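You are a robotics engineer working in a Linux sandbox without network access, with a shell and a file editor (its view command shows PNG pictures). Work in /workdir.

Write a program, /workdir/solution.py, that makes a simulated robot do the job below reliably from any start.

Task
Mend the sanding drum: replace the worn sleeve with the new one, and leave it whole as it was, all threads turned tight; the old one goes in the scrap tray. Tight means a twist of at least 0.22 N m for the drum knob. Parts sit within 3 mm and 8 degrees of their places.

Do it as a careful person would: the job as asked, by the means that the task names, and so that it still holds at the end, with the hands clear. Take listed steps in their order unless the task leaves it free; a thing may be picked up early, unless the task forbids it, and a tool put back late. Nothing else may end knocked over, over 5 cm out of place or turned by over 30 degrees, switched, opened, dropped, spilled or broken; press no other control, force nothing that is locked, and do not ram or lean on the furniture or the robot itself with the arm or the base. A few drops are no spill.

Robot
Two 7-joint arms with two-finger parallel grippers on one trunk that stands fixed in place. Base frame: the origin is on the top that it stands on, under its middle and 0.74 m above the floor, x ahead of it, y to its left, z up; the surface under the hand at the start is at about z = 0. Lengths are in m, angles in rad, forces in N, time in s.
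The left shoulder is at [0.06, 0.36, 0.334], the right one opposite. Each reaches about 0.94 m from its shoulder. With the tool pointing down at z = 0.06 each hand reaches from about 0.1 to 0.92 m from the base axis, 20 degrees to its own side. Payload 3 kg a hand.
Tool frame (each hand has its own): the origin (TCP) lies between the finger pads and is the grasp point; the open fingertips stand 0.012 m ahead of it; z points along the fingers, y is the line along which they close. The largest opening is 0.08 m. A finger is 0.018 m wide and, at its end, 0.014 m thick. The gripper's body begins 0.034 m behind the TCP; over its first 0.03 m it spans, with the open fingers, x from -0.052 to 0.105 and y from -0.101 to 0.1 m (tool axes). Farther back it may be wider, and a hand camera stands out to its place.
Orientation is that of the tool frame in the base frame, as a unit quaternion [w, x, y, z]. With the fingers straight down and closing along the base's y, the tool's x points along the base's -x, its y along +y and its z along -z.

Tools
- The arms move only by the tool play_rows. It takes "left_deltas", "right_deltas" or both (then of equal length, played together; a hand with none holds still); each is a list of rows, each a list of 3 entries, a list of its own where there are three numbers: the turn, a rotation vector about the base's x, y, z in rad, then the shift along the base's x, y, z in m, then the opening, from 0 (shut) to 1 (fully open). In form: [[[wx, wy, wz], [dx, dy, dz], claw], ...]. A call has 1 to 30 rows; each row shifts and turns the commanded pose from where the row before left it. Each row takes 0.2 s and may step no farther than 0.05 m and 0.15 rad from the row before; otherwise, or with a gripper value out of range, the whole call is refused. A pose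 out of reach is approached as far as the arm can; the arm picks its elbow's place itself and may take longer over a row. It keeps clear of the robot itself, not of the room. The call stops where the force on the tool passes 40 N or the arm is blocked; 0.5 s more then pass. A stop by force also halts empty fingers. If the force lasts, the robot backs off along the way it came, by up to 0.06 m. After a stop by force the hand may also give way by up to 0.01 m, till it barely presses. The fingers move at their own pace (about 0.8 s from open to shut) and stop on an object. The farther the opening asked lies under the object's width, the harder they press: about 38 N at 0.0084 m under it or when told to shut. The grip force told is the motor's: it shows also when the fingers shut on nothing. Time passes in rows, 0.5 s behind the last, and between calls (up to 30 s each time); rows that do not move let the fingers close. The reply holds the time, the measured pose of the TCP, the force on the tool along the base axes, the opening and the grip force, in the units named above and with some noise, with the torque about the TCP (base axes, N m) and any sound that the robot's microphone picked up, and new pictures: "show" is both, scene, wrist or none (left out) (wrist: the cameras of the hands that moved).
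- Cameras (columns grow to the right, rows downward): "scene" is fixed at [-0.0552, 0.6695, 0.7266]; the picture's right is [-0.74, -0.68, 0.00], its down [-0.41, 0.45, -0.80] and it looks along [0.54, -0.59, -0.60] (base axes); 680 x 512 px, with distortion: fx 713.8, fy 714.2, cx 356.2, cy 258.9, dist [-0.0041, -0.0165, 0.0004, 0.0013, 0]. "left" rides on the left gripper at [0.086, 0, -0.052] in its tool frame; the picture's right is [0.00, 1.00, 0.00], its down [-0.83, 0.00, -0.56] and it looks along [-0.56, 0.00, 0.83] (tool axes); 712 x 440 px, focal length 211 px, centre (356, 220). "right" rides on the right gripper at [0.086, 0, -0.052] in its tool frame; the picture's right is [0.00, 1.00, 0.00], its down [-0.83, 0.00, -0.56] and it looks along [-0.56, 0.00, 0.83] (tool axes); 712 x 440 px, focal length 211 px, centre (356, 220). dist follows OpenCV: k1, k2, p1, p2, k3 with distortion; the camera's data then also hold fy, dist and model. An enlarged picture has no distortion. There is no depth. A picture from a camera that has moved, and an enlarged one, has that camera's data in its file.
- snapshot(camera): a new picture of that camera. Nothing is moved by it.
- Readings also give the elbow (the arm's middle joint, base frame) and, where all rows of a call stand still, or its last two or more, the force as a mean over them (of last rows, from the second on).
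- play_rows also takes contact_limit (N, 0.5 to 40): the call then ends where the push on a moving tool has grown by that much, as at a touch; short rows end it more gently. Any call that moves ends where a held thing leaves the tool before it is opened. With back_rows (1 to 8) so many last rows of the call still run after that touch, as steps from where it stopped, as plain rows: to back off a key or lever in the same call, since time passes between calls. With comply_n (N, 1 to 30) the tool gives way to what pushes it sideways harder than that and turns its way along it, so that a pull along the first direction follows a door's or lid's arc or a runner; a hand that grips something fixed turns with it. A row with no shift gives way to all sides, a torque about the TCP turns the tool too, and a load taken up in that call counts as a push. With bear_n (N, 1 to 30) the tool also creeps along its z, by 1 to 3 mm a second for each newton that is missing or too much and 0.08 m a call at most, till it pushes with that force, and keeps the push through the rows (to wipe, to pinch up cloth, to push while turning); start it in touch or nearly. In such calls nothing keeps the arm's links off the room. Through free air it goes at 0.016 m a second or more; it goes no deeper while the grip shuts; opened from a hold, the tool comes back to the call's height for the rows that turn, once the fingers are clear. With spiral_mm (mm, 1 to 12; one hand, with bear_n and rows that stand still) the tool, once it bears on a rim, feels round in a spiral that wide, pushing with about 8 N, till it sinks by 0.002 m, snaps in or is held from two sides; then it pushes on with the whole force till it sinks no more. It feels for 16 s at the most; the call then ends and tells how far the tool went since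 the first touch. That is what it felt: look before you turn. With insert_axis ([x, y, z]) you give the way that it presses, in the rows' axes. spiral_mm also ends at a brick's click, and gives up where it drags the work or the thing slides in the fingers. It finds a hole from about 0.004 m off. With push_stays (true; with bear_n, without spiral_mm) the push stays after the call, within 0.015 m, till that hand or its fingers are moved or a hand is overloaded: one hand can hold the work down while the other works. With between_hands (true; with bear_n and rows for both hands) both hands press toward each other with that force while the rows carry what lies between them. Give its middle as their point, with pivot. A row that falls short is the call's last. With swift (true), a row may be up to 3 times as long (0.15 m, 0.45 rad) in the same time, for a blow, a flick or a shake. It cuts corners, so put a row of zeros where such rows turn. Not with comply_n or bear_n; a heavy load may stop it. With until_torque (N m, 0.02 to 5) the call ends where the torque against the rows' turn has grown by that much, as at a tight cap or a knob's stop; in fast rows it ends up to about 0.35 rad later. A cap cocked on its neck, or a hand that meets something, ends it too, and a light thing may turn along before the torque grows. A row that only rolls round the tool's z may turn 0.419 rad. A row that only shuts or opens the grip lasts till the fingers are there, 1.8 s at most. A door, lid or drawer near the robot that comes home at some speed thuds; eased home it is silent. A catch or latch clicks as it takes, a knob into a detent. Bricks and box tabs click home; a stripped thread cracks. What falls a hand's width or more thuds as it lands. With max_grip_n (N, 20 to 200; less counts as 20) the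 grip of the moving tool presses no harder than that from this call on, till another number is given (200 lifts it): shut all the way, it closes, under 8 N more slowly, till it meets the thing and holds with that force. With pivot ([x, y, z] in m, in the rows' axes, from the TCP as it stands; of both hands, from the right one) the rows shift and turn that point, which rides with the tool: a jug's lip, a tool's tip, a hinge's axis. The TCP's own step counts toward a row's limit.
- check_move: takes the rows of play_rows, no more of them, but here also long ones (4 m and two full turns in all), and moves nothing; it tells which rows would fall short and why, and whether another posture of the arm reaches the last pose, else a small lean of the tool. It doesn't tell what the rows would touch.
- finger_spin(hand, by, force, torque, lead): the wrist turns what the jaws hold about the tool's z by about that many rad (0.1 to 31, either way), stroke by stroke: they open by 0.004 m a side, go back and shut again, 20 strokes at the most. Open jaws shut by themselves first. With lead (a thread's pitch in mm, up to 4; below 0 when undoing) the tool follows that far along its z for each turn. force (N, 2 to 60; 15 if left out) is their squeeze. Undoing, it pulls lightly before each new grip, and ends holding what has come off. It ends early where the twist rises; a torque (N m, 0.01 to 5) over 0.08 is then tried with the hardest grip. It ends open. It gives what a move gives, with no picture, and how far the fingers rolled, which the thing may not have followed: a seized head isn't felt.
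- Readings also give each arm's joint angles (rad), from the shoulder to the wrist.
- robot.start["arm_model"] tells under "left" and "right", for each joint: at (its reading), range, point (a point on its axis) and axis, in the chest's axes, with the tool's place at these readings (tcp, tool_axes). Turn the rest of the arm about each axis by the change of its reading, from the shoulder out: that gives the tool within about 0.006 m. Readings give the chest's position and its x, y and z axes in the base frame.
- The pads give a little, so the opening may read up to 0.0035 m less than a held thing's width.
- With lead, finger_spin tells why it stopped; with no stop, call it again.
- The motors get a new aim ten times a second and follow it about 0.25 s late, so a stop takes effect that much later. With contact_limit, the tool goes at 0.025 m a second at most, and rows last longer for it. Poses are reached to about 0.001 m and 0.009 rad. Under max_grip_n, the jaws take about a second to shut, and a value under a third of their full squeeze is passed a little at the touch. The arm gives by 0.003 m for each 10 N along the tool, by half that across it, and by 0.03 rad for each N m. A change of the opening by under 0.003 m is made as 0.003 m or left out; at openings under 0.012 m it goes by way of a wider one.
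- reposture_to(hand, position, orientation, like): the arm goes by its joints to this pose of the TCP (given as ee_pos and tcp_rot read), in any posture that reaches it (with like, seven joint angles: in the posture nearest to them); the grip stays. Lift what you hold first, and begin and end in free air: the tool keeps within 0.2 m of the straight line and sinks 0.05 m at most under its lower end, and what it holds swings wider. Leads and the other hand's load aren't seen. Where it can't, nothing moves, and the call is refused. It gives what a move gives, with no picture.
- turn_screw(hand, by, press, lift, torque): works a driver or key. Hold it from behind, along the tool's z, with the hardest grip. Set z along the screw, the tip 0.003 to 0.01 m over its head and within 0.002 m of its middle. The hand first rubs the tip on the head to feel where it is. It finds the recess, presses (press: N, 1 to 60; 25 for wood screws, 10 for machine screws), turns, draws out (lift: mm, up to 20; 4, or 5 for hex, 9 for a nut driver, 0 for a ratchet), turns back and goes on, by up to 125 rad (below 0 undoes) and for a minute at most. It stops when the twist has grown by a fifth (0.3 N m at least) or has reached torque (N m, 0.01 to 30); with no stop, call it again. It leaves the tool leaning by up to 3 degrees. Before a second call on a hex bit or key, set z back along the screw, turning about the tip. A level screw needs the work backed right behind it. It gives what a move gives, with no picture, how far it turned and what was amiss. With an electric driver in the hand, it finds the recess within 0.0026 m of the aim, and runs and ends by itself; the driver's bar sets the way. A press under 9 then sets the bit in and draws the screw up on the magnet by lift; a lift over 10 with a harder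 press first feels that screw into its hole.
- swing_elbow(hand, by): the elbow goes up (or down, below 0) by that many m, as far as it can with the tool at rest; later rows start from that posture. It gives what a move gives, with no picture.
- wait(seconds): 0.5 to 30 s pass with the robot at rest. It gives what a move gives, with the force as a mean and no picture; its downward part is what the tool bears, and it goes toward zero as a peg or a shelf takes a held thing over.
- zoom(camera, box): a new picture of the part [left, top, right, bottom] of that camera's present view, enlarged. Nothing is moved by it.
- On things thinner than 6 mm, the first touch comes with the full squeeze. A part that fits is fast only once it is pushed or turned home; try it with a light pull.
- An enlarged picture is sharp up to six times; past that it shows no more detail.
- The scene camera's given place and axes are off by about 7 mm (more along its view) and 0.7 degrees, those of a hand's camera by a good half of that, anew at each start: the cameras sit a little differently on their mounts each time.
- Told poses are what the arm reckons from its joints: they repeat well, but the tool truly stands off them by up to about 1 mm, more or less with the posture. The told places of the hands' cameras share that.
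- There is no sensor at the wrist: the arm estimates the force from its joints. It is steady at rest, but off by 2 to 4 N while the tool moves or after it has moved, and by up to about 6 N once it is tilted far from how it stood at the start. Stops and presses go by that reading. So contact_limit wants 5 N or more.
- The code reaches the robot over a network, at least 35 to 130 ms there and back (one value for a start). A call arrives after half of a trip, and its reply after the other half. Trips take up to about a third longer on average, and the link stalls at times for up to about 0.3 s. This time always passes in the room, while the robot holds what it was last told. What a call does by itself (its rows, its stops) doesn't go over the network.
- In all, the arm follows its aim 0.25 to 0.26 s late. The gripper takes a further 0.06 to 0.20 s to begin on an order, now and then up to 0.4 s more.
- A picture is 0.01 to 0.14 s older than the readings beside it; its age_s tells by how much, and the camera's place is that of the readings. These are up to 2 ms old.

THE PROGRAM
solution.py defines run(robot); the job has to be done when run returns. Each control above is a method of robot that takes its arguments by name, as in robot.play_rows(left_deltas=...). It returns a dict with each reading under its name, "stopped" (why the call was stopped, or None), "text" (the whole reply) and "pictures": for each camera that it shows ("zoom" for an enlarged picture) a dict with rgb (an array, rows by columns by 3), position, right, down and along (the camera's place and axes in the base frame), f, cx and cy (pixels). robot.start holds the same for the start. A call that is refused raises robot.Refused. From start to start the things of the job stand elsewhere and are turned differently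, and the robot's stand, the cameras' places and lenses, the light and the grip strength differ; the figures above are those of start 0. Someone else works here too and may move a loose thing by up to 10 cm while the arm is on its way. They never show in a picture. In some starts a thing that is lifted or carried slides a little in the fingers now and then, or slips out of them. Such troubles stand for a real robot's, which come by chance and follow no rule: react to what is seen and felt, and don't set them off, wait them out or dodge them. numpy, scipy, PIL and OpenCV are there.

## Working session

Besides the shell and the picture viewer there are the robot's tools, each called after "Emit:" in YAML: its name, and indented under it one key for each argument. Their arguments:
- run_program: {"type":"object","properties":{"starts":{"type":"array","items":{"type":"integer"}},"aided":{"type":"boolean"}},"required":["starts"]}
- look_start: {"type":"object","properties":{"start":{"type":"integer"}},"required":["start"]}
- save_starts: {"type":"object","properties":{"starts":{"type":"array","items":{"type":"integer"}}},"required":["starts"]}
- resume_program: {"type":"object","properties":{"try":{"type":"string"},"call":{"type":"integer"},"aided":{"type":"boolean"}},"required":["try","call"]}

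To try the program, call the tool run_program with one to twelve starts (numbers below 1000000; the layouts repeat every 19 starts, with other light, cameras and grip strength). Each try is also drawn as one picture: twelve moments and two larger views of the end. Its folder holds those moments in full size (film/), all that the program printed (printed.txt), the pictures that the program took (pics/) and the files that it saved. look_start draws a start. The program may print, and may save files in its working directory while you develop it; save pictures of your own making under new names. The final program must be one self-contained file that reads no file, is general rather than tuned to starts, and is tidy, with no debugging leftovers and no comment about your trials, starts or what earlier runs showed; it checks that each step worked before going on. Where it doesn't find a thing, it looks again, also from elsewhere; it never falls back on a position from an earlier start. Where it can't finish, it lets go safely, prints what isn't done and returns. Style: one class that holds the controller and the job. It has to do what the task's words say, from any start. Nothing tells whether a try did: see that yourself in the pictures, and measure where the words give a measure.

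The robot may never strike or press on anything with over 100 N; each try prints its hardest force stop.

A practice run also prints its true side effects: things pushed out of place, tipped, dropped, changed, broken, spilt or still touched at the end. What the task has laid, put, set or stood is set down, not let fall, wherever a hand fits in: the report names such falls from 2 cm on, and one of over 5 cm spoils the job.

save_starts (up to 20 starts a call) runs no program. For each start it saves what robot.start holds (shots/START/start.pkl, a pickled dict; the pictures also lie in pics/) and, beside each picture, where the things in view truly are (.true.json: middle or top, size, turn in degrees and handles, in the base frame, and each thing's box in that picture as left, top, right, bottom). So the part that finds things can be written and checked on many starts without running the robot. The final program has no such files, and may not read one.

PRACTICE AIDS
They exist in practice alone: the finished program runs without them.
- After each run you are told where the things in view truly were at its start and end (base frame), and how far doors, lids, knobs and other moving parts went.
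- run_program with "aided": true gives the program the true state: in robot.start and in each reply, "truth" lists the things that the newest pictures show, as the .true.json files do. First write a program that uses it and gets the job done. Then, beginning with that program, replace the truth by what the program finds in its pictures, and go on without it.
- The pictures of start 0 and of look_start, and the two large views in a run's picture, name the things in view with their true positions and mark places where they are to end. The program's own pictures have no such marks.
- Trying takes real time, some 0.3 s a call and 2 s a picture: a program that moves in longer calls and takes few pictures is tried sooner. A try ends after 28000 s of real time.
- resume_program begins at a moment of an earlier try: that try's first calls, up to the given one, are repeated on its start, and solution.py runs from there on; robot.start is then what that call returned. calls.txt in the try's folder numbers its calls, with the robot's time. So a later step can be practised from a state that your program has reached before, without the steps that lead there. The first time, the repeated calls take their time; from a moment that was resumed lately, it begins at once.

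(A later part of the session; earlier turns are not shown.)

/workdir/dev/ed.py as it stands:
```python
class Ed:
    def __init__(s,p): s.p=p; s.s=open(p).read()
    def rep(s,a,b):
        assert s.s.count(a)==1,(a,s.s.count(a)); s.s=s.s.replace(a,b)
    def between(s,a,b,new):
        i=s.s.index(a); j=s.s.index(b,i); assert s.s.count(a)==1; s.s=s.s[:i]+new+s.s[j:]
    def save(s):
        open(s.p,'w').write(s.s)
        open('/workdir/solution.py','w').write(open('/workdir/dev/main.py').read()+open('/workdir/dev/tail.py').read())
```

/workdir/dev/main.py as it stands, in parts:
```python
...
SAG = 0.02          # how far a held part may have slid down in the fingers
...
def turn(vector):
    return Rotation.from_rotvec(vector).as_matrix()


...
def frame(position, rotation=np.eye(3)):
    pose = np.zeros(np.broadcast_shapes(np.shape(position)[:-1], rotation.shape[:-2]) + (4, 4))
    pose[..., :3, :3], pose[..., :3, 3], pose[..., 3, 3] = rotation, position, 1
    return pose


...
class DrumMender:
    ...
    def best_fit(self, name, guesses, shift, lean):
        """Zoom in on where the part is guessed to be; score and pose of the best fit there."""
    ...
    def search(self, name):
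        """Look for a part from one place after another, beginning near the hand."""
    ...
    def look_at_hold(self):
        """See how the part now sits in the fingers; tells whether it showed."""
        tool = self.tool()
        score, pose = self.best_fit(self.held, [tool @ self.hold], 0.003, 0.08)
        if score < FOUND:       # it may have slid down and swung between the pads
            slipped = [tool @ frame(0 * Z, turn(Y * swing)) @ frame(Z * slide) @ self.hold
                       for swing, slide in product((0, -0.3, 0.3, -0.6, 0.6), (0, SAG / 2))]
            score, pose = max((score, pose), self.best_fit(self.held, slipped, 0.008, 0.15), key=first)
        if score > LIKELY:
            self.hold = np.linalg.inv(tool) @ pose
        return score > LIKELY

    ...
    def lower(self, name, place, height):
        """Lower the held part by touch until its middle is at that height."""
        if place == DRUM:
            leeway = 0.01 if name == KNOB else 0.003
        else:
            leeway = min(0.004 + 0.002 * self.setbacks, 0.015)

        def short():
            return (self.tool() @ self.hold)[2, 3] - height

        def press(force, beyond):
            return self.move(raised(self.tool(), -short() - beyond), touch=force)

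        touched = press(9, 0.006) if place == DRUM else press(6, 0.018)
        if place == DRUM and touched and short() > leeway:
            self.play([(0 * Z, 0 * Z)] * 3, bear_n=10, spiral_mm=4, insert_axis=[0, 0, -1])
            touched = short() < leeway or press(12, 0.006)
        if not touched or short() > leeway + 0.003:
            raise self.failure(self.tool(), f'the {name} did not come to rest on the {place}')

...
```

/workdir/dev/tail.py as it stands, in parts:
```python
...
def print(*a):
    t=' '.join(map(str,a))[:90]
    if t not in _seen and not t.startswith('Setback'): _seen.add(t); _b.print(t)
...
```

```bash
cd /workdir && cat > /tmp/e.py <<'EOF'
import sys; sys.path.insert(0,'dev')
from ed import Ed
e=Ed('dev/main.py')
e.rep("""            slipped = [tool @ frame(0 * Z, turn(Y * swing)) @ frame(Z * slide) @ self.hold
                       for swing, slide in product((0, -0.3, 0.3, -0.6, 0.6), (0, SAG / 2))]
            score, pose = max((score, pose), self.best_fit(self.held, slipped, 0.008, 0.15), key=first)
""","""            slipped = [tool @ frame(0 * Z, turn(Y * swing)) @ self.hold @ frame(-Z * slide)
                       for swing, slide in product((0, -0.25, 0.25, -0.5, 0.5), (0, 0.75 * SAG))]
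            score, pose = max((score, pose), self.best_fit(self.held, slipped, 0.006, 0.1), key=first)
""")
e.rep("min(0.004 + 0.002 * self.setbacks, 0.015)","min(0.004 + 0.003 * self.setbacks, SAG)")
e.save()
EOF
python3 /tmp/e.py; grep -n "SETBACK" runs/043_start3116/log.txt | head -5; L=$(grep -n "SETBACK" runs/043_start3116/log.txt | head -1 | cut -d: -f1); sed -n "$((L-14)),$((L+25))p" runs/043_start3116/log.txt | cut -c1-230
```

```text
198:376 SETBACK RuntimeError('the clamp disc slipped out of the fingers') 0
318:542 SETBACK RuntimeError('the clamp disc was not where it was expected') 1
337:564 SETBACK RuntimeError('the clamp disc slipped out of the fingers') 2
365:612 SETBACK RuntimeError('the clamp disc slipped out of the fingers') 3
402:670 SETBACK RuntimeError('the hand did not get where it was sent') 4
362   c play_r r {'contact_limit': 7} [0.3371, 0.1022, 0.1427] w 0.0582 F [1.2, -0.2, -0.1] q [1.04, 0.27, -0.02, 2.26, 0.01, 0.61, -1.07] 
362   settled [-0.1  0.3 -0.3] [-1. -2. -2.] False
362 sight 32 clamp disc  1 0.81  ([0.3372, 0.1028, 0.1324], 0.5) d [-0.3  0.5 -0.8] 
363   c play_r r {'contact_limit': 7} [0.3368, 0.1029, 0.1415] w 0.0582 F [1.6, -0.2, 0.6] q [1.05, 0.27, -0.02, 2.27, -0.01, 0.6, -1.06] 
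364   c play_r r {'contact_limit': 7} [0.3364, 0.1031, 0.1416] w 0.0582 F [1.7, -0.5, 1.1] q [1.04, 0.27, -0.01, 2.26, 0.01, 0.62, -1.07] 
365   c play_r r {'contact_limit': 7} [0.3382, 0.1028, 0.1414] w 0.0582 F [0.6, 0.1, 0.1] q [1.04, 0.27, -0.01, 2.26, 0.01, 0.6, -1.07] 
366   c play_r r {'contact_limit': 7} [0.3376, 0.1021, 0.1412] w 0.0582 F [0.8, 0.4, -0.1] q [1.05, 0.27, -0.02, 2.26, -0.0, 0.62, -1.06] 
366   c play_r r {'contact_limit': 7} [0.3363, 0.1032, 0.1428] w 0.0582 F [0.5, 0.1, -0.1] q [1.05, 0.27, -0.01, 2.26, 0.01, 0.61, -1.06] 
366   settled [-0.8  0.6 -1.2] [ 3. -2.  7.] False
368   c play_r r {'max_grip_n': 200} [0.3363, 0.1031, 0.1425] w 0.0416 F [0.5, 0.1, 0.0] q [1.05, 0.27, -0.01, 2.26, 0.01, 0.61, -1.06] 
370   c play_r r  [0.3365, 0.1033, 0.1996] w 0.0416 F [1.3, -0.5, -1.1] q [1.04, 0.16, -0.0, 2.24, 0.0, 0.74, -1.06] 
373   c repost r  [0.2099, 0.0435, 0.2005] w 0.0416 F [2.0, -0.5, -1.3] q [1.2, -0.13, 0.02, 2.6, -0.0, 0.67, 0.82] 
375   c play_r r  [0.2109, 0.0432, 0.1071] w 0.0 F [1.0, -0.6, -0.3] q [1.18, 0.12, 0.03, 2.63, -0.02, 0.4, 0.84] ['heard: thud', 'stopped in row 5 (right hand): the held thing left the tool; the commanded pose is now the measured
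376   c play_r r  [0.2112, 0.0434, 0.107] w 0.0577 F [0.6, -0.7, -0.7] q [1.18, 0.12, 0.03, 2.63, -0.02, 0.4, 0.84] 
376 SETBACK RuntimeError('the clamp disc slipped out of the fingers') 0
378   c play_r r  [0.2113, 0.0433, 0.1203] w 0.0577 F [1.3, -0.1, -1.1] q [1.18, 0.08, 0.04, 2.63, -0.02, 0.44, 0.84] 
379   c repost r  [0.2332, 0.0432, 0.2614] w 0.0577 F [0.9, -0.5, -1.7] q [1.1, -0.18, 0.0, 2.46, 0.22, 0.97, 0.97] 
380   c play_r r  [0.2333, 0.0434, 0.2605] w 0.0577 F [0.9, -0.7, -0.8] q [1.1, -0.18, 0.0, 2.46, 0.22, 0.97, 0.97] 
380 map [('drum base', [0.34, 0.104], 75), ('scrap tray', [0.336, -0.144], 89), ('spares board', [0.344, 0.372], 65)] missed []
380 sight 33 clamp disc  11 0.93  ([0.2072, 0.0541, 0.0009], 3.9) d [12.7 -6.7 -7.1] 
380 sight 34 clamp disc  11 0.66  ([0.0679, -0.3019, 0.0241], 85.0) d [  8.8 -10.   16.1] 
380 sight 35 clamp disc  11 0.65  ([0.0743, 0.2876, 0.0429], 85.0) d [17.1 -5.2 34.9] 
390   c repost r  [0.2074, 0.0544, 0.1909] w 0.0577 F [0.9, -0.6, 1.1] q [1.2, -0.08, 0.03, 2.58, 0.01, 0.65, -0.55] 
391   c play_r r  [0.2073, 0.0543, 0.1909] w 0.0577 F [1.7, -1.1, 1.0] q [1.2, -0.09, 0.03, 2.58, -0.01, 0.64, -0.52] 
391 sight 36 clamp disc  1 0.88  ([0.2063, 0.0548, 0.0027], 2.6) d [-1.   0.7  1.8] 
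391 STEP bring ('worn sleeve', 'scrap tray') real 271
391 TAKE worn sleeve left [0.337 0.103 0.121] lean 0.0 yaw -0.79
396   c play_r r  [0.207, 0.0531, 0.2799] w 0.0577 F [1.6, -1.5, -1.5] q [1.19, -0.26, 0.04, 2.5, 0.01, 0.9, -0.54] 
398   c repost r  [0.2181, -0.0614, 0.2799] w 0.0577 F [0.6, -0.6, -2.2] q [1.05, -0.61, 0.04, 2.79, 0.02, 0.96, -0.48] 
399   c repost r  [0.2931, -0.1151, 0.2797] w 0.0577 F [0.4, 0.1, -0.5] q [0.8, -0.6, 0.02, 2.79, 0.0, 0.96, -0.52] 
401   c repost r  [0.3851, -0.2657, 0.2804] w 0.0577 F [2.0, -0.2, -1.2] q [0.28, -0.6, 0.01, 2.79, 0.0, 0.96, -0.83] 
403   c repost r  [0.3732, -0.4881, 0.2798] w 0.0577 F [1.0, 0.2, -1.2] q [-0.4, -0.6, 0.02, 2.79, 0.0, 0.95, -1.28] 
404   c repost r  [0.3036, -0.5954, 0.2805] w 0.0577 F [1.3, -0.3, -1.7] q [-0.74, -0.6, -0.03, 2.78, -0.02, 0.96, -1.46] 
405   c repost r  [0.2501, -0.6399, 0.2805] w 0.0577 F [2.3, -0.7, -1.3] q [-0.94, -0.6, -0.04, 2.79, -0.02, 0.96, -1.48] 
406   c play_r r  [0.2503, -0.6403, 0.2598] w 0.0577 F [1.2, -0.8, 0.1] q [-0.94, -0.56, -0.04, 2.82, -0.03, 0.89, -1.48] 
408   c play_r l  [0.25, 0.6394, 0.2597] w 0.058 F [0.0, -0.5, 0.3] q [-0.95, -0.57, -0.02, 2.82, -0.03, 0.89, 0.09] 
409   c play_r l  [0.2499, 0.6393, 0.2802] w 0.058 F [0.4, -0.4, -0.7] q [-0.95, -0.61, -0.02, 2.79, -0.03, 0.96, 0.1] 
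410   c repost l  [0.3384, 0.5505, 0.2803] w 0.058 F [-0.7, -0.1, -0.6] q [-0.57, -0.61, -0.03, 2.79, -0.03, 0.96, 0.01] 
412   c repost l  [0.3972, 0.3755, 0.2801] w 0.058 F [-0.5, -0.4, 1.8] q [-0.04, -0.61, -0.0, 2.79, -0.01, 0.96, 0.1] 
413   c repost l  [0.3644, 0.2133, 0.2799] w 0.058 F [0.3, 0.1, 0.4] q [0.44, -0.6, 0.01, 2.79, 0.0, 0.96, 0.12] 
```

```bash
cd /workdir && sed -n "385,430p" runs/043_start3116/log.txt | cut -c1-250
```

```text
648   c repost l  [0.3599, 0.4785, 0.2256] w 0.0585 F [-0.1, -0.9, 0.2] q [-0.52, -0.48, -0.03, 2.86, 0.51, 0.92, 0.21] 
649   c repost l  [0.404, 0.34, 0.1907] w 0.0585 F [-0.4, -0.4, 0.3] q [-0.23, -0.3, 0.02, 2.86, 1.07, 0.9, 0.2] 
651   c repost l  [0.3994, 0.2319, 0.1552] w 0.0585 F [-0.2, -1.0, 0.5] q [0.04, -0.12, 0.02, 2.86, 1.56, 0.91, 0.22] 
652   c repost l  [0.3315, 0.1437, 0.1194] w 0.0585 F [0.3, -1.4, 0.7] q [0.39, -0.06, 0.03, 2.95, 2.1, 0.86, 0.26] 
653   c play_r l  [0.3321, 0.1454, 0.0915] w 0.0585 F [-1.0, -1.4, 0.3] q [0.38, 0.07, 0.02, 2.92, 2.14, 0.91, 0.15] 
653 sight 65 clamp disc  1 0.93  ([0.3297, 0.1442, 0.0184], 0.1) d [-2.  -0.1 -1.7] 
655   c play_r l  [0.3294, 0.1441, 0.0914] w 0.0585 F [-1.1, -1.9, 0.4] q [0.38, 0.07, 0.03, 2.92, 2.15, 0.91, 0.15] 
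658   c play_r l {'contact_limit': 7} [0.3298, 0.1438, 0.0291] w 0.0585 F [-0.5, -1.5, 0.9] q [0.36, 0.35, 0.01, 2.82, 2.22, 1.01, -0.03] 
658   settled [-0.1 -0.   0.6] [-3. -4. -1.] False
658 sight 66 clamp disc  1 0.91  ([0.3298, 0.1444, 0.0181], 1.2) d [ 0.1  0.2 -0.3] 
658   settled [0.3 0.1 0.5] [-3. -4. -1.] False
661   c play_r l {'max_grip_n': 200} [0.3297, 0.1438, 0.0292] w 0.0423 F [-0.7, -1.6, 1.2] q [0.36, 0.35, 0.01, 2.82, 2.22, 1.01, -0.03] 
666   c play_r l  [0.3294, 0.1439, 0.28] w 0.042 F [-1.4, -1.9, -0.6] q [-1.54, 1.1, 2.15, 2.8, 2.29, -0.31, -0.04] 
666 REFUSED reposture_to it found no way there; nothing moved {'hand': 'left', 'position': [0.2091404314107273, 0.08828071960707244, 0.28], 'orientation': [-0.3261703409805382, -0.27602808440090554, 0.8852910312837392, -0.1835243722647744], 'like': [
668   c play_r l  [0.2877, 0.1106, 0.2797] w 0.042 F [-0.1, -0.8, 0.0] q [-1.26, 1.25, 2.05, 2.73, 2.28, -0.51, -0.23] 
669   c play_r l  [0.248, 0.0934, 0.2798] w 0.042 F [-0.5, -1.9, 1.1] q [-1.12, 1.01, 1.89, 2.56, 2.86, -0.57, -1.07] ['left hand out of reach, approached as far as the arm can: row 5 (row 5: joint 5, 6 at its end (1 is at the sho']
670   c play_r l  [0.2459, 0.0928, 0.2787] w 0.042 F [-0.6, -2.1, 1.4] q [-1.11, 1.02, 1.88, 2.56, 2.84, -0.57, -1.08] ['left hand out of reach, approached as far as the arm can: row 1 (row 1: joint 5, 6 at its end (1 is at the sho']
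670 SETBACK RuntimeError('the hand did not get where it was sent') 4
670 SETBACK RuntimeError('there is no clear way') 5
670 SETBACK RuntimeError('there is no clear way') 6
670 SETBACK RuntimeError('there is no clear way') 7
670 SETBACK RuntimeError('there is no clear way') 8
670 SETBACK RuntimeError('there is no clear way') 9
670 SETBACK RuntimeError('there is no clear way') 10
670 SETBACK RuntimeError('there is no clear way') 11
670 SETBACK RuntimeError('there is no clear way') 12
670 SETBACK RuntimeError('there is no clear way') 13
670 SETBACK RuntimeError('there is no clear way') 14
670 SETBACK RuntimeError('there is no clear way') 15
670 SETBACK RuntimeError('there is no clear way') 16
670 STEP clear_hands  real 475
670 SETBACK RuntimeError('there is no clear way') 17
670 SETBACK RuntimeError('there is no clear way') 18
670 SETBACK RuntimeError('there is no clear way') 19
697   c play_r l {'contact_limit': 6} [0.2458, 0.0916, 0.126] w 0.0419 F [-0.8, -1.8, 1.4] q [-0.91, 1.1, 1.44, 2.63, 2.42, -0.32, -1.0] ['stopped in row 18 (left hand): the force on the tool changed by as much as was asked; the commanded pose now l'
698   c play_r l  [0.2449, 0.0924, 0.1257] w 0.0578 F [-1.6, -2.3, 0.7] q [-0.91, 1.1, 1.44, 2.63, 2.42, -0.32, -1.0] ['heard: thud']
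700   c play_r l  [0.2458, 0.0925, 0.1865] w 0.0578 F [-1.2, -2.7, -0.5] q [-1.0, 1.1, 1.65, 2.64, 2.52, -0.43, -0.95] 
700 sight 67 clamp disc  1 0.31 FAIL ([0.239, 0.0982, 0.1118], 14.0) d [-8.9  5.4 -3.3] 
700 SETBACK RuntimeError('the clamp disc is nowhere to be seen') 20
700 SETBACK RuntimeError('there is no clear way') 21
700 SETBACK RuntimeError('there is no clear way') 22
700 SETBACK RuntimeError('there is no clear way') 23
700 SETBACK RuntimeError('there is no clear way') 24
700 SETBACK RuntimeError('there is no clear way') 25
700 SETBACK RuntimeError('there is no clear way') 26
700 SETBACK RuntimeError('there is no clear way') 27
```

```bash
cd /workdir && python3 - <<'EOF'
import glob,re,ast
for d in sorted(glob.glob('runs/03[5-9]*')+glob.glob('runs/04*')):
    try: L=open(d+'/log.txt').read().split('\n')
    except: continue
    m=0;n=0;ref=0
    for l in L:
        r=re.search(r" q (\[[^\]]*\])",l)
        if r:
            q=ast.literal_eval(r[1]); m=max(m,abs(q[2])); n+=abs(q[2])>0.6
        ref+='REFUSED' in l
    if m>0.5 or ref: print(d,m,n,'refused',ref)
EOF
```

```text
runs/039_start3040 1.47 21 refused 0
runs/039_start3041 0.72 1 refused 1
runs/039_start3042 0.65 2 refused 0
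runs/039_start3044 1.41 27 refused 0
runs/039_start3045 1.43 15 refused 0
runs/039_start3047 0.6 0 refused 1
runs/039_start3049 0.67 4 refused 0
runs/039_start3050 0.58 0 refused 1
runs/039_start3051 0.8 14 refused 1
runs/040_start3052 0.56 0 refused 0
runs/040_start3054 0.54 0 refused 0
runs/040_start3056 1.61 17 refused 0
runs/040_start3057 0.67 5 refused 0
runs/040_start3058 1.36 15 refused 0
runs/040_start3059 1.47 13 refused 0
runs/040_start3060 0.77 2 refused 1
runs/040_start3061 0.64 2 refused 0
runs/040_start3063 1.58 28 refused 0
runs/041_start3066 0.52 0 refused 0
runs/041_start3077 1.44 23 refused 0
runs/041_start3082 1.44 20 refused 0
runs/041_start3085 0.58 0 refused 0
runs/041_start3090 0.6 0 refused 0
runs/041_start3096 1.45 23 refused 1
runs/042_start3082 1.42 18 refused 0
runs/042_start3100 0.45 0 refused 1
runs/042_start3101 1.39 35 refused 1
runs/042_start3102 1.47 24 refused 0
runs/042_start3104 0.57 0 refused 0
runs/043_start3109 0.56 0 refused 0
runs/043_start3113 1.78 25 refused 1
runs/043_start3114 0.66 4 refused 0
runs/043_start3115 1.44 17 refused 1
runs/043_start3116 2.15 23 refused 1
runs/043_start3117 0.62 1 refused 1
runs/043_start3120 1.47 34 refused 1
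runs/043_start3128 0.57 0 refused 0
runs/043_start3139 1.44 28 refused 2
runs/044_start3116 1.43 16 refused 0
runs/044_start3156 0.63 2 refused 0
runs/044_start3158 1.4 24 refused 0
runs/044_start3161 0.56 0 refused 0
runs/044_start3166 0.58 0 refused 0
runs/044_start3172 1.38 23 refused 0
runs/044_start3177 1.4 25 refused 0
runs/044_start3180 0.56 0 refused 0
runs/044_start3185 0.57 0 refused 0
runs/044_start3196 1.4 24 refused 0
```

```bash
cd /workdir && python3 - <<'EOF'
import glob,re,ast
for d in ['runs/044_start3116','runs/044_start3172']:
    L=open(d+'/log.txt').read().split('\n'); print(d)
    big=[i for i,l in enumerate(L) if (r:=re.search(r" q (\[[^\]]*\])",l)) and abs(ast.literal_eval(r[1])[2])>0.6]
    show=sorted({j for i in big for j in (i-1,i,i+1)})
    for j in show[:34]: print(j,re.sub(r"F \[[^\]]*\] ","",L[j])[:140])
EOF
```

```text
runs/044_start3116
101 118   c play_r r {'max_grip_n': 200} [0.338, 0.106, 0.1658] w 0.0363 q [1.08, 0.23, -0.05, 2.24, 0.03, 0.67, 0.74] 
102 188   c finger r {'by': -31} [0.3377, 0.1062, 0.1689] w 0.0553 q [0.2, 0.33, 0.83, 2.23, -0.38, 0.72, -3.17] ['fingers rolled: -16.755', 'st
103 189   c play_r r  [0.3378, 0.1062, 0.1689] w 0.0582 q [0.2, 0.33, 0.83, 2.23, -0.38, 0.72, -3.17] 
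104 190   c play_r r  [0.3378, 0.1058, 0.2291] w 0.0582 q [0.11, 0.19, 0.94, 2.21, -0.21, 0.83, -3.28] 
105 190 sight 23 knob  1 0.80  ([0.3386, 0.1058, 0.1582], 0.6) d [ 1.2 -0.8  0.4] 
106 190 TAKE knob right [0.339 0.106 0.17 ] lean 0.0 yaw 0.27
107 192   c play_r r  [0.3376, 0.1058, 0.2288] w 0.0582 q [0.11, 0.19, 0.94, 2.21, -0.21, 0.83, -3.28] 
108 194   c repost r  [0.3367, 0.1017, 0.2285] w 0.0582 q [0.31, 0.15, 0.73, 2.21, -0.14, 0.84, -2.29] 
109 196   c repost r  [0.3373, 0.1002, 0.2291] w 0.0582 q [0.52, 0.13, 0.52, 2.21, -0.09, 0.85, -1.27] 
119 208   c play_r r {'max_grip_n': 200} [0.338, 0.1058, 0.1692] w 0.0363 q [1.0, 0.22, 0.03, 2.24, -0.01, 0.68, 0.77] 
120 278   c finger r {'by': -31} [0.337, 0.1047, 0.1723] w 0.0553 q [-0.09, 0.5, 1.14, 2.21, -0.64, 0.82, -3.53] ['fingers rolled: -17.279', 'st
121 279   c play_r r  [0.337, 0.1047, 0.1722] w 0.0582 q [-0.09, 0.5, 1.14, 2.21, -0.64, 0.82, -3.53] 
122 280   c play_r r  [0.3365, 0.1045, 0.232] w 0.0582 q [-0.31, 0.57, 1.43, 2.17, -0.69, 1.0, -3.49] 
123 280 sight 26 knob  1 0.80  ([0.3383, 0.1046, 0.1618], 0.7) d [ 1.5 -0.3  0.7] 
124 280 TAKE knob right [0.338 0.105 0.173] lean 0.0 yaw -0.23
125 282   c play_r r  [0.337, 0.1046, 0.2324] w 0.0582 q [-0.3, 0.57, 1.42, 2.17, -0.69, 1.0, -3.49] 
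126 284   c repost r  [0.3285, 0.0834, 0.2324] w 0.0582 q [-0.11, 0.24, 1.18, 2.19, -0.28, 0.99, -2.88] 
127 285   c repost r  [0.3267, 0.0704, 0.2331] w 0.0582 q [0.12, 0.15, 0.93, 2.19, -0.19, 1.04, -2.05] 
128 287   c repost r  [0.3297, 0.0672, 0.233] w 0.0582 q [0.3, 0.13, 0.74, 2.19, -0.16, 1.05, -1.15] 
129 290   c repost r  [0.3339, 0.0731, 0.2329] w 0.0582 q [0.58, 0.1, 0.45, 2.19, -0.13, 1.0, -0.25] 
152 316   c play_r r {'contact_limit': 6} [0.3361, 0.1037, 0.1735] w 0.0363 q [0.78, 0.22, 0.26, 2.25, -0.09, 0.68, -0.08] ['stopped in row 2 (r
153 325   c finger r {'by': -31} [0.3362, 0.1031, 0.1791] w 0.0363 q [-0.06, 0.44, 1.11, 2.22, -0.56, 0.8, -3.59] ['fingers rolled: -3.84', 'str
154 326   c play_r r  [0.3364, 0.1026, 0.188] w 0.0363 q [-0.1, 0.44, 1.16, 2.22, -0.56, 0.82, -3.59] 
155 328   c repost r  [0.3427, 0.1324, 0.28] w 0.0363 q [0.18, 0.19, 0.88, 2.04, -0.09, 1.0, -2.88] 
156 330   c repost r  [0.3562, 0.1575, 0.2804] w 0.0363 q [0.39, 0.27, 0.68, 1.92, -0.05, 1.04, -1.88] 
157 332   c repost r  [0.3783, 0.1795, 0.2797] w 0.0363 q [0.58, 0.34, 0.48, 1.78, -0.04, 1.1, -0.89] 
runs/044_start3172
96 111   c play_r r {'max_grip_n': 200} [0.4214, 0.0557, 0.166] w 0.0362 q [0.87, 0.25, -0.01, 2.21, -0.0, 0.68, 0.93] 
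97 178   c finger r {'by': -31} [0.4219, 0.0562, 0.1716] w 0.056 q [-0.13, 0.44, 1.0, 2.18, -0.52, 0.78, -3.62] ['fingers rolled: -17.453', 'st
98 179   c play_r r  [0.4219, 0.0562, 0.1715] w 0.0592 q [-0.13, 0.44, 1.0, 2.18, -0.52, 0.78, -3.62] 
99 181   c play_r r  [0.4224, 0.0563, 0.2315] w 0.0592 q [-0.41, 0.51, 1.34, 2.14, -0.61, 0.97, -3.56] 
100 181 sight 23 knob  1 0.80  ([0.4209, 0.057, 0.1584], 1.1) d [-1.2  0.6 -1.4] 
101 181 TAKE knob right [0.421 0.057 0.17 ] lean 0.0 yaw -0.41
102 182   c play_r r  [0.4223, 0.0562, 0.2311] w 0.0592 q [-0.41, 0.51, 1.34, 2.14, -0.61, 0.97, -3.56] 
103 184   c repost r  [0.4125, 0.0415, 0.2305] w 0.0592 q [-0.21, 0.28, 1.1, 2.15, -0.31, 0.97, -2.86] 
104 186   c repost r  [0.4092, 0.0318, 0.2306] w 0.0592 q [0.01, 0.19, 0.86, 2.15, -0.2, 1.01, -2.03] 
105 188   c repost r  [0.4099, 0.0286, 0.2302] w 0.0592 q [0.24, 0.16, 0.63, 2.16, -0.15, 1.01, -1.15] 
106 190   c repost r  [0.4133, 0.0334, 0.2303] w 0.0592 q [0.4, 0.14, 0.46, 2.16, -0.13, 0.97, -0.24] 
122 205   c play_r r {'max_grip_n': 200} [0.4219, 0.0561, 0.1695] w 0.0362 q [0.82, 0.24, 0.04, 2.21, -0.02, 0.68, 1.28] 
123 275   c finger r {'by': -31} [0.4221, 0.0563, 0.175] w 0.056 q [-0.18, 0.46, 1.05, 2.18, -0.56, 0.79, -3.6] ['fingers rolled: -17.802', 'str
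124 276   c play_r r  [0.4221, 0.0563, 0.175] w 0.0592 q [-0.18, 0.46, 1.05, 2.18, -0.56, 0.79, -3.6] 
125 277   c play_r r  [0.422, 0.056, 0.2349] w 0.0592 q [-0.44, 0.56, 1.38, 2.14, -0.66, 0.99, -3.53] 
126 277 sight 26 knob  1 0.82  ([0.4211, 0.057, 0.162], 0.7) d [-1.  -0.1 -1.6] 
127 277 TAKE knob right [0.421 0.057 0.174] lean 0.0 yaw -0.41
128 278   c play_r r  [0.4217, 0.0562, 0.2347] w 0.0592 q [-0.44, 0.56, 1.38, 2.14, -0.65, 0.99, -3.53] 
129 280   c repost r  [0.4102, 0.0391, 0.2345] w 0.0592 q [-0.25, 0.27, 1.14, 2.16, -0.3, 0.99, -2.88] 
130 282   c repost r  [0.4061, 0.0279, 0.2339] w 0.0592 q [-0.04, 0.19, 0.91, 2.15, -0.21, 1.04, -2.04] 
131 284   c repost r  [0.4076, 0.0245, 0.2347] w 0.0592 q [0.19, 0.15, 0.68, 2.15, -0.16, 1.04, -1.15] 
132 286   c repost r  [0.4125, 0.0298, 0.2335] w 0.0592 q [0.37, 0.14, 0.49, 2.16, -0.13, 1.0, -0.25] 
157 316   c play_r r {'contact_limit': 6} [0.4218, 0.0551, 0.1732] w 0.0362 q [0.59, 0.24, 0.26, 2.21, -0.1, 0.7, -0.45] ['stopped in row 3 (rig
158 325   c finger r {'by': -31} [0.4213, 0.0584, 0.1788] w 0.0362 q [-0.19, 0.47, 1.07, 2.17, -0.58, 0.82, -3.61] ['fingers rolled: -3.491', 's
159 326   c play_r r  [0.4214, 0.0581, 0.1882] w 0.0362 q [-0.24, 0.48, 1.13, 2.17, -0.6, 0.85, -3.6] 
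160 328   c repost r  [0.3716, 0.0527, 0.28] w 0.0362 q [0.02, 0.02, 0.9, 2.18, 0.04, 1.03, -3.11] 
161 330   c repost r  [0.3304, 0.048, 0.2806] w 0.0362 q [0.33, -0.05, 0.62, 2.23, 0.11, 1.09, -2.24] 
162 332   c repost r  [0.2958, 0.0471, 0.2798] w 0.0362 q [0.55, -0.1, 0.46, 2.28, 0.14, 1.1, -1.3] 
416 636   c play_r r {'max_grip_n': 200} [0.4212, 0.0564, 0.174] w 0.0362 q [0.81, 0.23, 0.04, 2.21, -0.02, 0.7, -2.27] 
417 704   c finger r {'by': 31} [0.4221, 0.0555, 0.1704] w 0.0554 q [1.51, 0.31, -0.66, 2.19, 0.28, 0.73, 2.07] ['fingers rolled: 20.246', 'stro
418 705   c play_r r  [0.4221, 0.0554, 0.1703] w 0.0584 q [1.51, 0.31, -0.66, 2.2, 0.28, 0.73, 2.07] 
419 707   c play_r r  [0.4224, 0.0555, 0.2306] w 0.0584 q [1.83, 0.25, -1.0, 2.16, 0.28, 0.87, 2.07] 
420 707 sight 60 knob  1 0.80  ([0.4215, 0.0563, 0.1582], 0.5) d [-0.8  0.9 -0.2] 
421 707 TAKE knob right [0.421 0.056 0.17 ] lean 0.0 yaw 2.77
```

Emit:
run_program:
  starts: [3185,3200,3201,3202,3203,3204,3205,3206,3207,3208,3209,3210]

```text
start 3185: the program ran to its end; ended at 913 s after 419 calls; force stops 0; side effects: none; picture: runs/045_start3185/film.png
truly, at the start (base frame, m): sanding drum middle [0.235, 0.035, 0.075], turned -73.0 degrees; new sleeve middle [0.341, 0.09, 0.021], turned -127.0 degrees; clamp disc middle [0.235, 0.035, 0.132], turned -73.0 degrees; drum knob middle [0.235, 0.035, 0.154], turned -73.0 degrees; worn sleeve middle [0.235, 0.035, 0.09], turned -73.0 degrees; scrap tray top [0.333, -0.227, 0.004], turned 103.0 degrees; scrap tray middle [0.333, -0.227, 0.018], turned -77.0 degrees; leaflet middle [0.535, 0.068, 0.133], turned -92.0 degrees; spares board middle [0.299, 0.284, 0.012], turned -96.0 degrees
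truly, at the end (base frame, m): sanding drum middle [0.232, 0.035, 0.075], turned -73.0 degrees; new sleeve middle [0.232, 0.035, 0.09], turned 107.0 degrees; clamp disc middle [0.231, 0.034, 0.132], turned -82.0 degrees; drum knob middle [0.232, 0.035, 0.154], turned 72.0 degrees; worn sleeve middle [0.332, -0.229, 0.042], turned 174.0 degrees; scrap tray top [0.333, -0.228, 0.004], turned 103.0 degrees; spares board middle [0.299, 0.284, 0.012], turned -96.0 degrees
The drum is mended.

start 3200: the program ran to its end; ended at 805 s after 371 calls; force stops 0; side effects: none; picture: runs/045_start3200/film.png
truly, at the start (base frame, m): sanding drum middle [0.336, -0.022, 0.075], turned -111.0 degrees; new sleeve middle [0.399, 0.264, 0.047], turned -118.0 degrees; clamp disc middle [0.336, -0.022, 0.132], turned -111.0 degrees; drum knob middle [0.336, -0.022, 0.154], turned -111.0 degrees; worn sleeve middle [0.336, -0.022, 0.09], turned -111.0 degrees; scrap tray top [0.34, -0.226, 0.004], turned 106.0 degrees; leaflet middle [0.651, 0.067, 0.133], turned -92.0 degrees; spares board middle [0.413, 0.268, 0.012], turned -107.0 degrees; scrap tray middle [0.34, -0.226, 0.018], turned -74.0 degrees
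truly, at the end (base frame, m): sanding drum middle [0.335, -0.022, 0.075], turned -111.0 degrees; worn sleeve middle [0.34, -0.229, 0.042], turned 142.0 degrees; scrap tray top [0.34, -0.226, 0.004], turned 106.0 degrees
The drum is mended.

start 3201: the program ran to its end; ended at 797 s after 375 calls; force stops 0; side effects: none; picture: runs/045_start3201/film.png
truly, at the start (base frame, m): sanding drum middle [0.245, 0.001, 0.075], turned -104.0 degrees; new sleeve middle [0.393, 0.222, 0.047], turned -7.0 degrees; clamp disc middle [0.245, 0.001, 0.132], turned -104.0 degrees; drum knob middle [0.245, 0.001, 0.154], turned -104.0 degrees; worn sleeve middle [0.245, 0.001, 0.09], turned -104.0 degrees; scrap tray top [0.326, -0.218, 0.004], turned 77.0 degrees; scrap tray middle [0.326, -0.218, 0.018], turned -103.0 degrees; leaflet middle [0.572, -0.003, 0.133], turned -85.0 degrees; spares board middle [0.338, 0.231, 0.012], turned -88.0 degrees
truly, at the end (base frame, m): sanding drum middle [0.244, 0.0, 0.075], turned -104.0 degrees; new sleeve middle [0.244, -0.001, 0.09], turned 83.0 degrees; clamp disc middle [0.245, 0.0, 0.132], turned -38.0 degrees; drum knob middle [0.244, 0.0, 0.154], turned -7.0 degrees; worn sleeve middle [0.324, -0.221, 0.042], turned 23.0 degrees; scrap tray top [0.326, -0.218, 0.004], turned 77.0 degrees
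The drum is mended.

start 3202: the program ran to its end; ended at 778 s after 356 calls; force stops 0; side effects: none; picture: runs/045_start3202/film.png
truly, at the start (base frame, m): sanding drum middle [0.319, 0.012, 0.075], turned -85.0 degrees; new sleeve middle [0.345, 0.247, 0.047], turned 28.0 degrees; clamp disc middle [0.319, 0.012, 0.132], turned -85.0 degrees; drum knob middle [0.319, 0.012, 0.154], turned -85.0 degrees; worn sleeve middle [0.319, 0.012, 0.09], turned -85.0 degrees; scrap tray top [0.305, -0.278, 0.004], turned 76.0 degrees; spares board middle [0.312, 0.232, 0.012], turned -103.0 degrees; leaflet middle [0.574, 0.097, 0.133], turned -84.0 degrees; scrap tray middle [0.305, -0.278, 0.018], turned -104.0 degrees
truly, at the end (base frame, m): sanding drum middle [0.317, 0.014, 0.075], turned -84.0 degrees; new sleeve middle [0.316, 0.014, 0.09], turned -168.0 degrees; clamp disc middle [0.316, 0.015, 0.132], turned 142.0 degrees; drum knob middle [0.317, 0.014, 0.154], turned 114.0 degrees; worn sleeve middle [0.31, -0.252, 0.042], turned -53.0 degrees; scrap tray top [0.305, -0.278, 0.004], turned 76.0 degrees; scrap tray middle [0.305, -0.278, 0.018], turned -104.0 degrees
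The drum is mended.

start 3203: the program ran to its end; ended at 863 s after 447 calls; force stops 0; side effects: none; picture: runs/045_start3203/film.png
truly, at the start (base frame, m): sanding drum middle [0.369, -0.077, 0.075], turned -58.0 degrees; new sleeve middle [0.366, 0.093, 0.021], turned -157.0 degrees; clamp disc middle [0.369, -0.077, 0.132], turned -58.0 degrees; drum knob middle [0.369, -0.077, 0.154], turned -58.0 degrees; worn sleeve middle [0.369, -0.077, 0.09], turned -58.0 degrees; scrap tray top [0.296, -0.313, 0.004], turned 78.0 degrees; leaflet middle [0.6, -0.007, 0.133], turned -90.0 degrees; scrap tray middle [0.296, -0.313, 0.018], turned -102.0 degrees; spares board middle [0.301, 0.242, 0.012], turned -111.0 degrees
truly, at the end (base frame, m): sanding drum middle [0.369, -0.077, 0.075], turned -58.0 degrees; new sleeve middle [0.369, -0.077, 0.09], turned -85.0 degrees; clamp disc middle [0.438, -0.113, 0.018], turned 54.0 degrees; worn sleeve middle [0.296, -0.312, 0.042], turned -48.0 degrees; scrap tray top [0.296, -0.313, 0.004], turned 78.0 degrees; scrap tray middle [0.296, -0.313, 0.018], turned -102.0 degrees
Not done: fit the clamp disc; screw the knob tight; check the scrap tray

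start 3204: the program ran to its end; ended at 1139 s after 534 calls; force stops 0; side effects: none; picture: runs/045_start3204/film.png
truly, at the start (base frame, m): sanding drum middle [0.235, 0.035, 0.075], turned -73.0 degrees; new sleeve middle [0.341, 0.091, 0.021], turned -127.0 degrees; clamp disc middle [0.235, 0.035, 0.132], turned -73.0 degrees; drum knob middle [0.235, 0.035, 0.154], turned -73.0 degrees; worn sleeve middle [0.235, 0.035, 0.09], turned -73.0 degrees; scrap tray top [0.333, -0.227, 0.004], turned 103.0 degrees; leaflet middle [0.535, 0.069, 0.133], turned -92.0 degrees; spares board middle [0.299, 0.284, 0.012], turned -96.0 degrees; scrap tray middle [0.333, -0.227, 0.018], turned -77.0 degrees
truly, at the end (base frame, m): sanding drum middle [0.234, 0.035, 0.075], turned -73.0 degrees; new sleeve middle [0.234, 0.035, 0.09], turned 171.0 degrees; clamp disc middle [0.234, 0.034, 0.132], turned -72.0 degrees; drum knob middle [0.234, 0.035, 0.154], turned -86.0 degrees; worn sleeve middle [0.332, -0.231, 0.042], turned 83.0 degrees; scrap tray top [0.332, -0.23, 0.004], turned 102.0 degrees; spares board middle [0.299, 0.284, 0.012], turned -96.0 degrees
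The drum is mended.

start 3205: the program ran to its end; ended at 824 s after 372 calls; force stops 0; side effects: none; picture: runs/045_start3205/film.png
truly, at the start (base frame, m): sanding drum middle [0.301, 0.018, 0.075], turned -25.0 degrees; new sleeve middle [0.349, 0.24, 0.047], turned -120.0 degrees; clamp disc middle [0.301, 0.018, 0.132], turned -25.0 degrees; drum knob middle [0.301, 0.018, 0.154], turned -25.0 degrees; worn sleeve middle [0.301, 0.018, 0.09], turned -25.0 degrees; scrap tray top [0.309, -0.229, 0.004], turned 54.0 degrees; scrap tray middle [0.309, -0.229, 0.018], turned -126.0 degrees; spares board middle [0.339, 0.286, 0.012], turned -98.0 degrees; leaflet middle [0.568, 0.064, 0.133], turned -84.0 degrees
truly, at the end (base frame, m): sanding drum middle [0.3, 0.018, 0.075], turned -26.0 degrees; new sleeve middle [0.3, 0.018, 0.09], turned -45.0 degrees; clamp disc middle [0.299, 0.018, 0.132], turned 119.0 degrees; drum knob middle [0.3, 0.018, 0.154], turned -128.0 degrees; worn sleeve middle [0.309, -0.228, 0.042], turned 165.0 degrees; scrap tray top [0.309, -0.23, 0.004], turned 54.0 degrees; spares board middle [0.339, 0.286, 0.012], turned -98.0 degrees
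The drum is mended.

start 3206: the program ran to its end; ended at 754 s after 342 calls; force stops 0; side effects: none; picture: runs/045_start3206/film.png
truly, at the start (base frame, m): sanding drum middle [0.328, -0.018, 0.075], turned -74.0 degrees; new sleeve middle [0.331, 0.235, 0.047], turned -171.0 degrees; clamp disc middle [0.328, -0.018, 0.132], turned -74.0 degrees; drum knob middle [0.328, -0.018, 0.154], turned -74.0 degrees; worn sleeve middle [0.328, -0.018, 0.09], turned -74.0 degrees; scrap tray top [0.341, -0.225, 0.004], turned 68.0 degrees; leaflet middle [0.608, 0.035, 0.133], turned -87.0 degrees; spares board middle [0.343, 0.28, 0.012], turned -86.0 degrees; scrap tray middle [0.341, -0.225, 0.018], turned -112.0 degrees
truly, at the end (base frame, m): sanding drum middle [0.327, -0.022, 0.075], turned -74.0 degrees; worn sleeve middle [0.34, -0.228, 0.042], turned -22.0 degrees; scrap tray top [0.341, -0.225, 0.004], turned 68.0 degrees
The drum is mended.

start 3207: the program ran to its end; ended at 732 s after 342 calls; force stops 0; side effects: none; picture: runs/045_start3207/film.png
truly, at the start (base frame, m): sanding drum middle [0.33, 0.007, 0.075], turned -121.0 degrees; new sleeve middle [0.319, 0.213, 0.047], turned 20.0 degrees; clamp disc middle [0.33, 0.007, 0.132], turned -121.0 degrees; drum knob middle [0.33, 0.007, 0.154], turned -121.0 degrees; worn sleeve middle [0.33, 0.007, 0.09], turned -121.0 degrees; scrap tray top [0.331, -0.221, 0.004], turned 76.0 degrees; spares board middle [0.312, 0.268, 0.012], turned -91.0 degrees; leaflet middle [0.58, 0.082, 0.133], turned -88.0 degrees; scrap tray middle [0.331, -0.221, 0.018], turned -104.0 degrees
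truly, at the end (base frame, m): sanding drum middle [0.33, 0.004, 0.075], turned -121.0 degrees; new sleeve middle [0.33, 0.003, 0.09], turned -93.0 degrees; clamp disc middle [0.329, 0.005, 0.132], turned 60.0 degrees; drum knob middle [0.33, 0.004, 0.154], turned -159.0 degrees; worn sleeve middle [0.333, -0.218, 0.042], turned -158.0 degrees; scrap tray top [0.331, -0.221, 0.004], turned 76.0 degrees
The drum is mended.

start 3208: the program ran to its end; ended at 714 s after 346 calls; force stops 0; side effects: none; picture: runs/045_start3208/film.png
truly, at the start (base frame, m): sanding drum middle [0.247, 0.098, 0.075], turned -116.0 degrees; new sleeve middle [0.334, 0.298, 0.047], turned -174.0 degrees; clamp disc middle [0.247, 0.098, 0.132], turned -116.0 degrees; drum knob middle [0.247, 0.098, 0.154], turned -116.0 degrees; worn sleeve middle [0.247, 0.098, 0.09], turned -116.0 degrees; scrap tray top [0.373, -0.211, 0.004], turned 81.0 degrees; scrap tray middle [0.373, -0.211, 0.018], turned -99.0 degrees; leaflet middle [0.593, 0.182, 0.133], turned -76.0 degrees; spares board middle [0.327, 0.31, 0.012], turned -85.0 degrees
truly, at the end (base frame, m): sanding drum middle [0.245, 0.096, 0.075], turned -116.0 degrees; new sleeve middle [0.245, 0.096, 0.09], turned 147.0 degrees; clamp disc middle [0.245, 0.096, 0.132], turned -129.0 degrees; drum knob middle [0.245, 0.096, 0.154], turned -88.0 degrees; worn sleeve middle [0.372, -0.211, 0.042], turned -151.0 degrees; scrap tray top [0.374, -0.211, 0.004], turned 81.0 degrees; spares board middle [0.327, 0.31, 0.012], turned -85.0 degrees
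The drum is mended.

start 3209: the program ran to its end; ended at 804 s after 371 calls; force stops 0; side effects: none; picture: runs/045_start3209/film.png
truly, at the start (base frame, m): sanding drum middle [0.359, 0.028, 0.075], turned -55.0 degrees; new sleeve middle [0.315, 0.217, 0.047], turned -171.0 degrees; clamp disc middle [0.359, 0.028, 0.132], turned -55.0 degrees; drum knob middle [0.359, 0.028, 0.154], turned -55.0 degrees; worn sleeve middle [0.359, 0.028, 0.09], turned -55.0 degrees; scrap tray top [0.35, -0.241, 0.004], turned 112.0 degrees; scrap tray middle [0.35, -0.241, 0.018], turned -68.0 degrees; leaflet middle [0.605, 0.048, 0.133], turned -89.0 degrees; spares board middle [0.299, 0.268, 0.012], turned -77.0 degrees
truly, at the end (base frame, m): sanding drum middle [0.358, 0.025, 0.075], turned -56.0 degrees; new sleeve middle [0.358, 0.025, 0.09], turned 82.0 degrees; clamp disc middle [0.359, 0.025, 0.132], turned -107.0 degrees; worn sleeve middle [0.349, -0.241, 0.042], turned -82.0 degrees; scrap tray top [0.35, -0.241, 0.004], turned 112.0 degrees
The drum is mended.

start 3210: the program ran to its end; ended at 894 s after 432 calls; force stops 0; side effects: none; picture: runs/045_start3210/film.png
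truly, at the start (base frame, m): sanding drum middle [0.423, 0.055, 0.075], turned -65.0 degrees; new sleeve middle [0.359, 0.174, 0.021], turned -176.0 degrees; clamp disc middle [0.423, 0.055, 0.132], turned -65.0 degrees; drum knob middle [0.423, 0.055, 0.154], turned -65.0 degrees; worn sleeve middle [0.423, 0.055, 0.09], turned -65.0 degrees; scrap tray top [0.369, -0.168, 0.004], turned 103.0 degrees; spares board middle [0.35, 0.319, 0.012], turned -88.0 degrees; leaflet middle [0.636, 0.118, 0.133], turned -94.0 degrees; scrap tray middle [0.369, -0.168, 0.018], turned -77.0 degrees
truly, at the end (base frame, m): sanding drum middle [0.421, 0.053, 0.075], turned -65.0 degrees; new sleeve middle [0.421, 0.052, 0.09], turned -171.0 degrees; clamp disc middle [0.421, 0.052, 0.132], turned -71.0 degrees; drum knob middle [0.421, 0.053, 0.154], turned -155.0 degrees; worn sleeve middle [0.371, -0.168, 0.042], turned 158.0 degrees; scrap tray top [0.369, -0.168, 0.004], turned 103.0 degrees; spares board middle [0.35, 0.319, 0.012], turned -88.0 degrees
The drum is mended.
```

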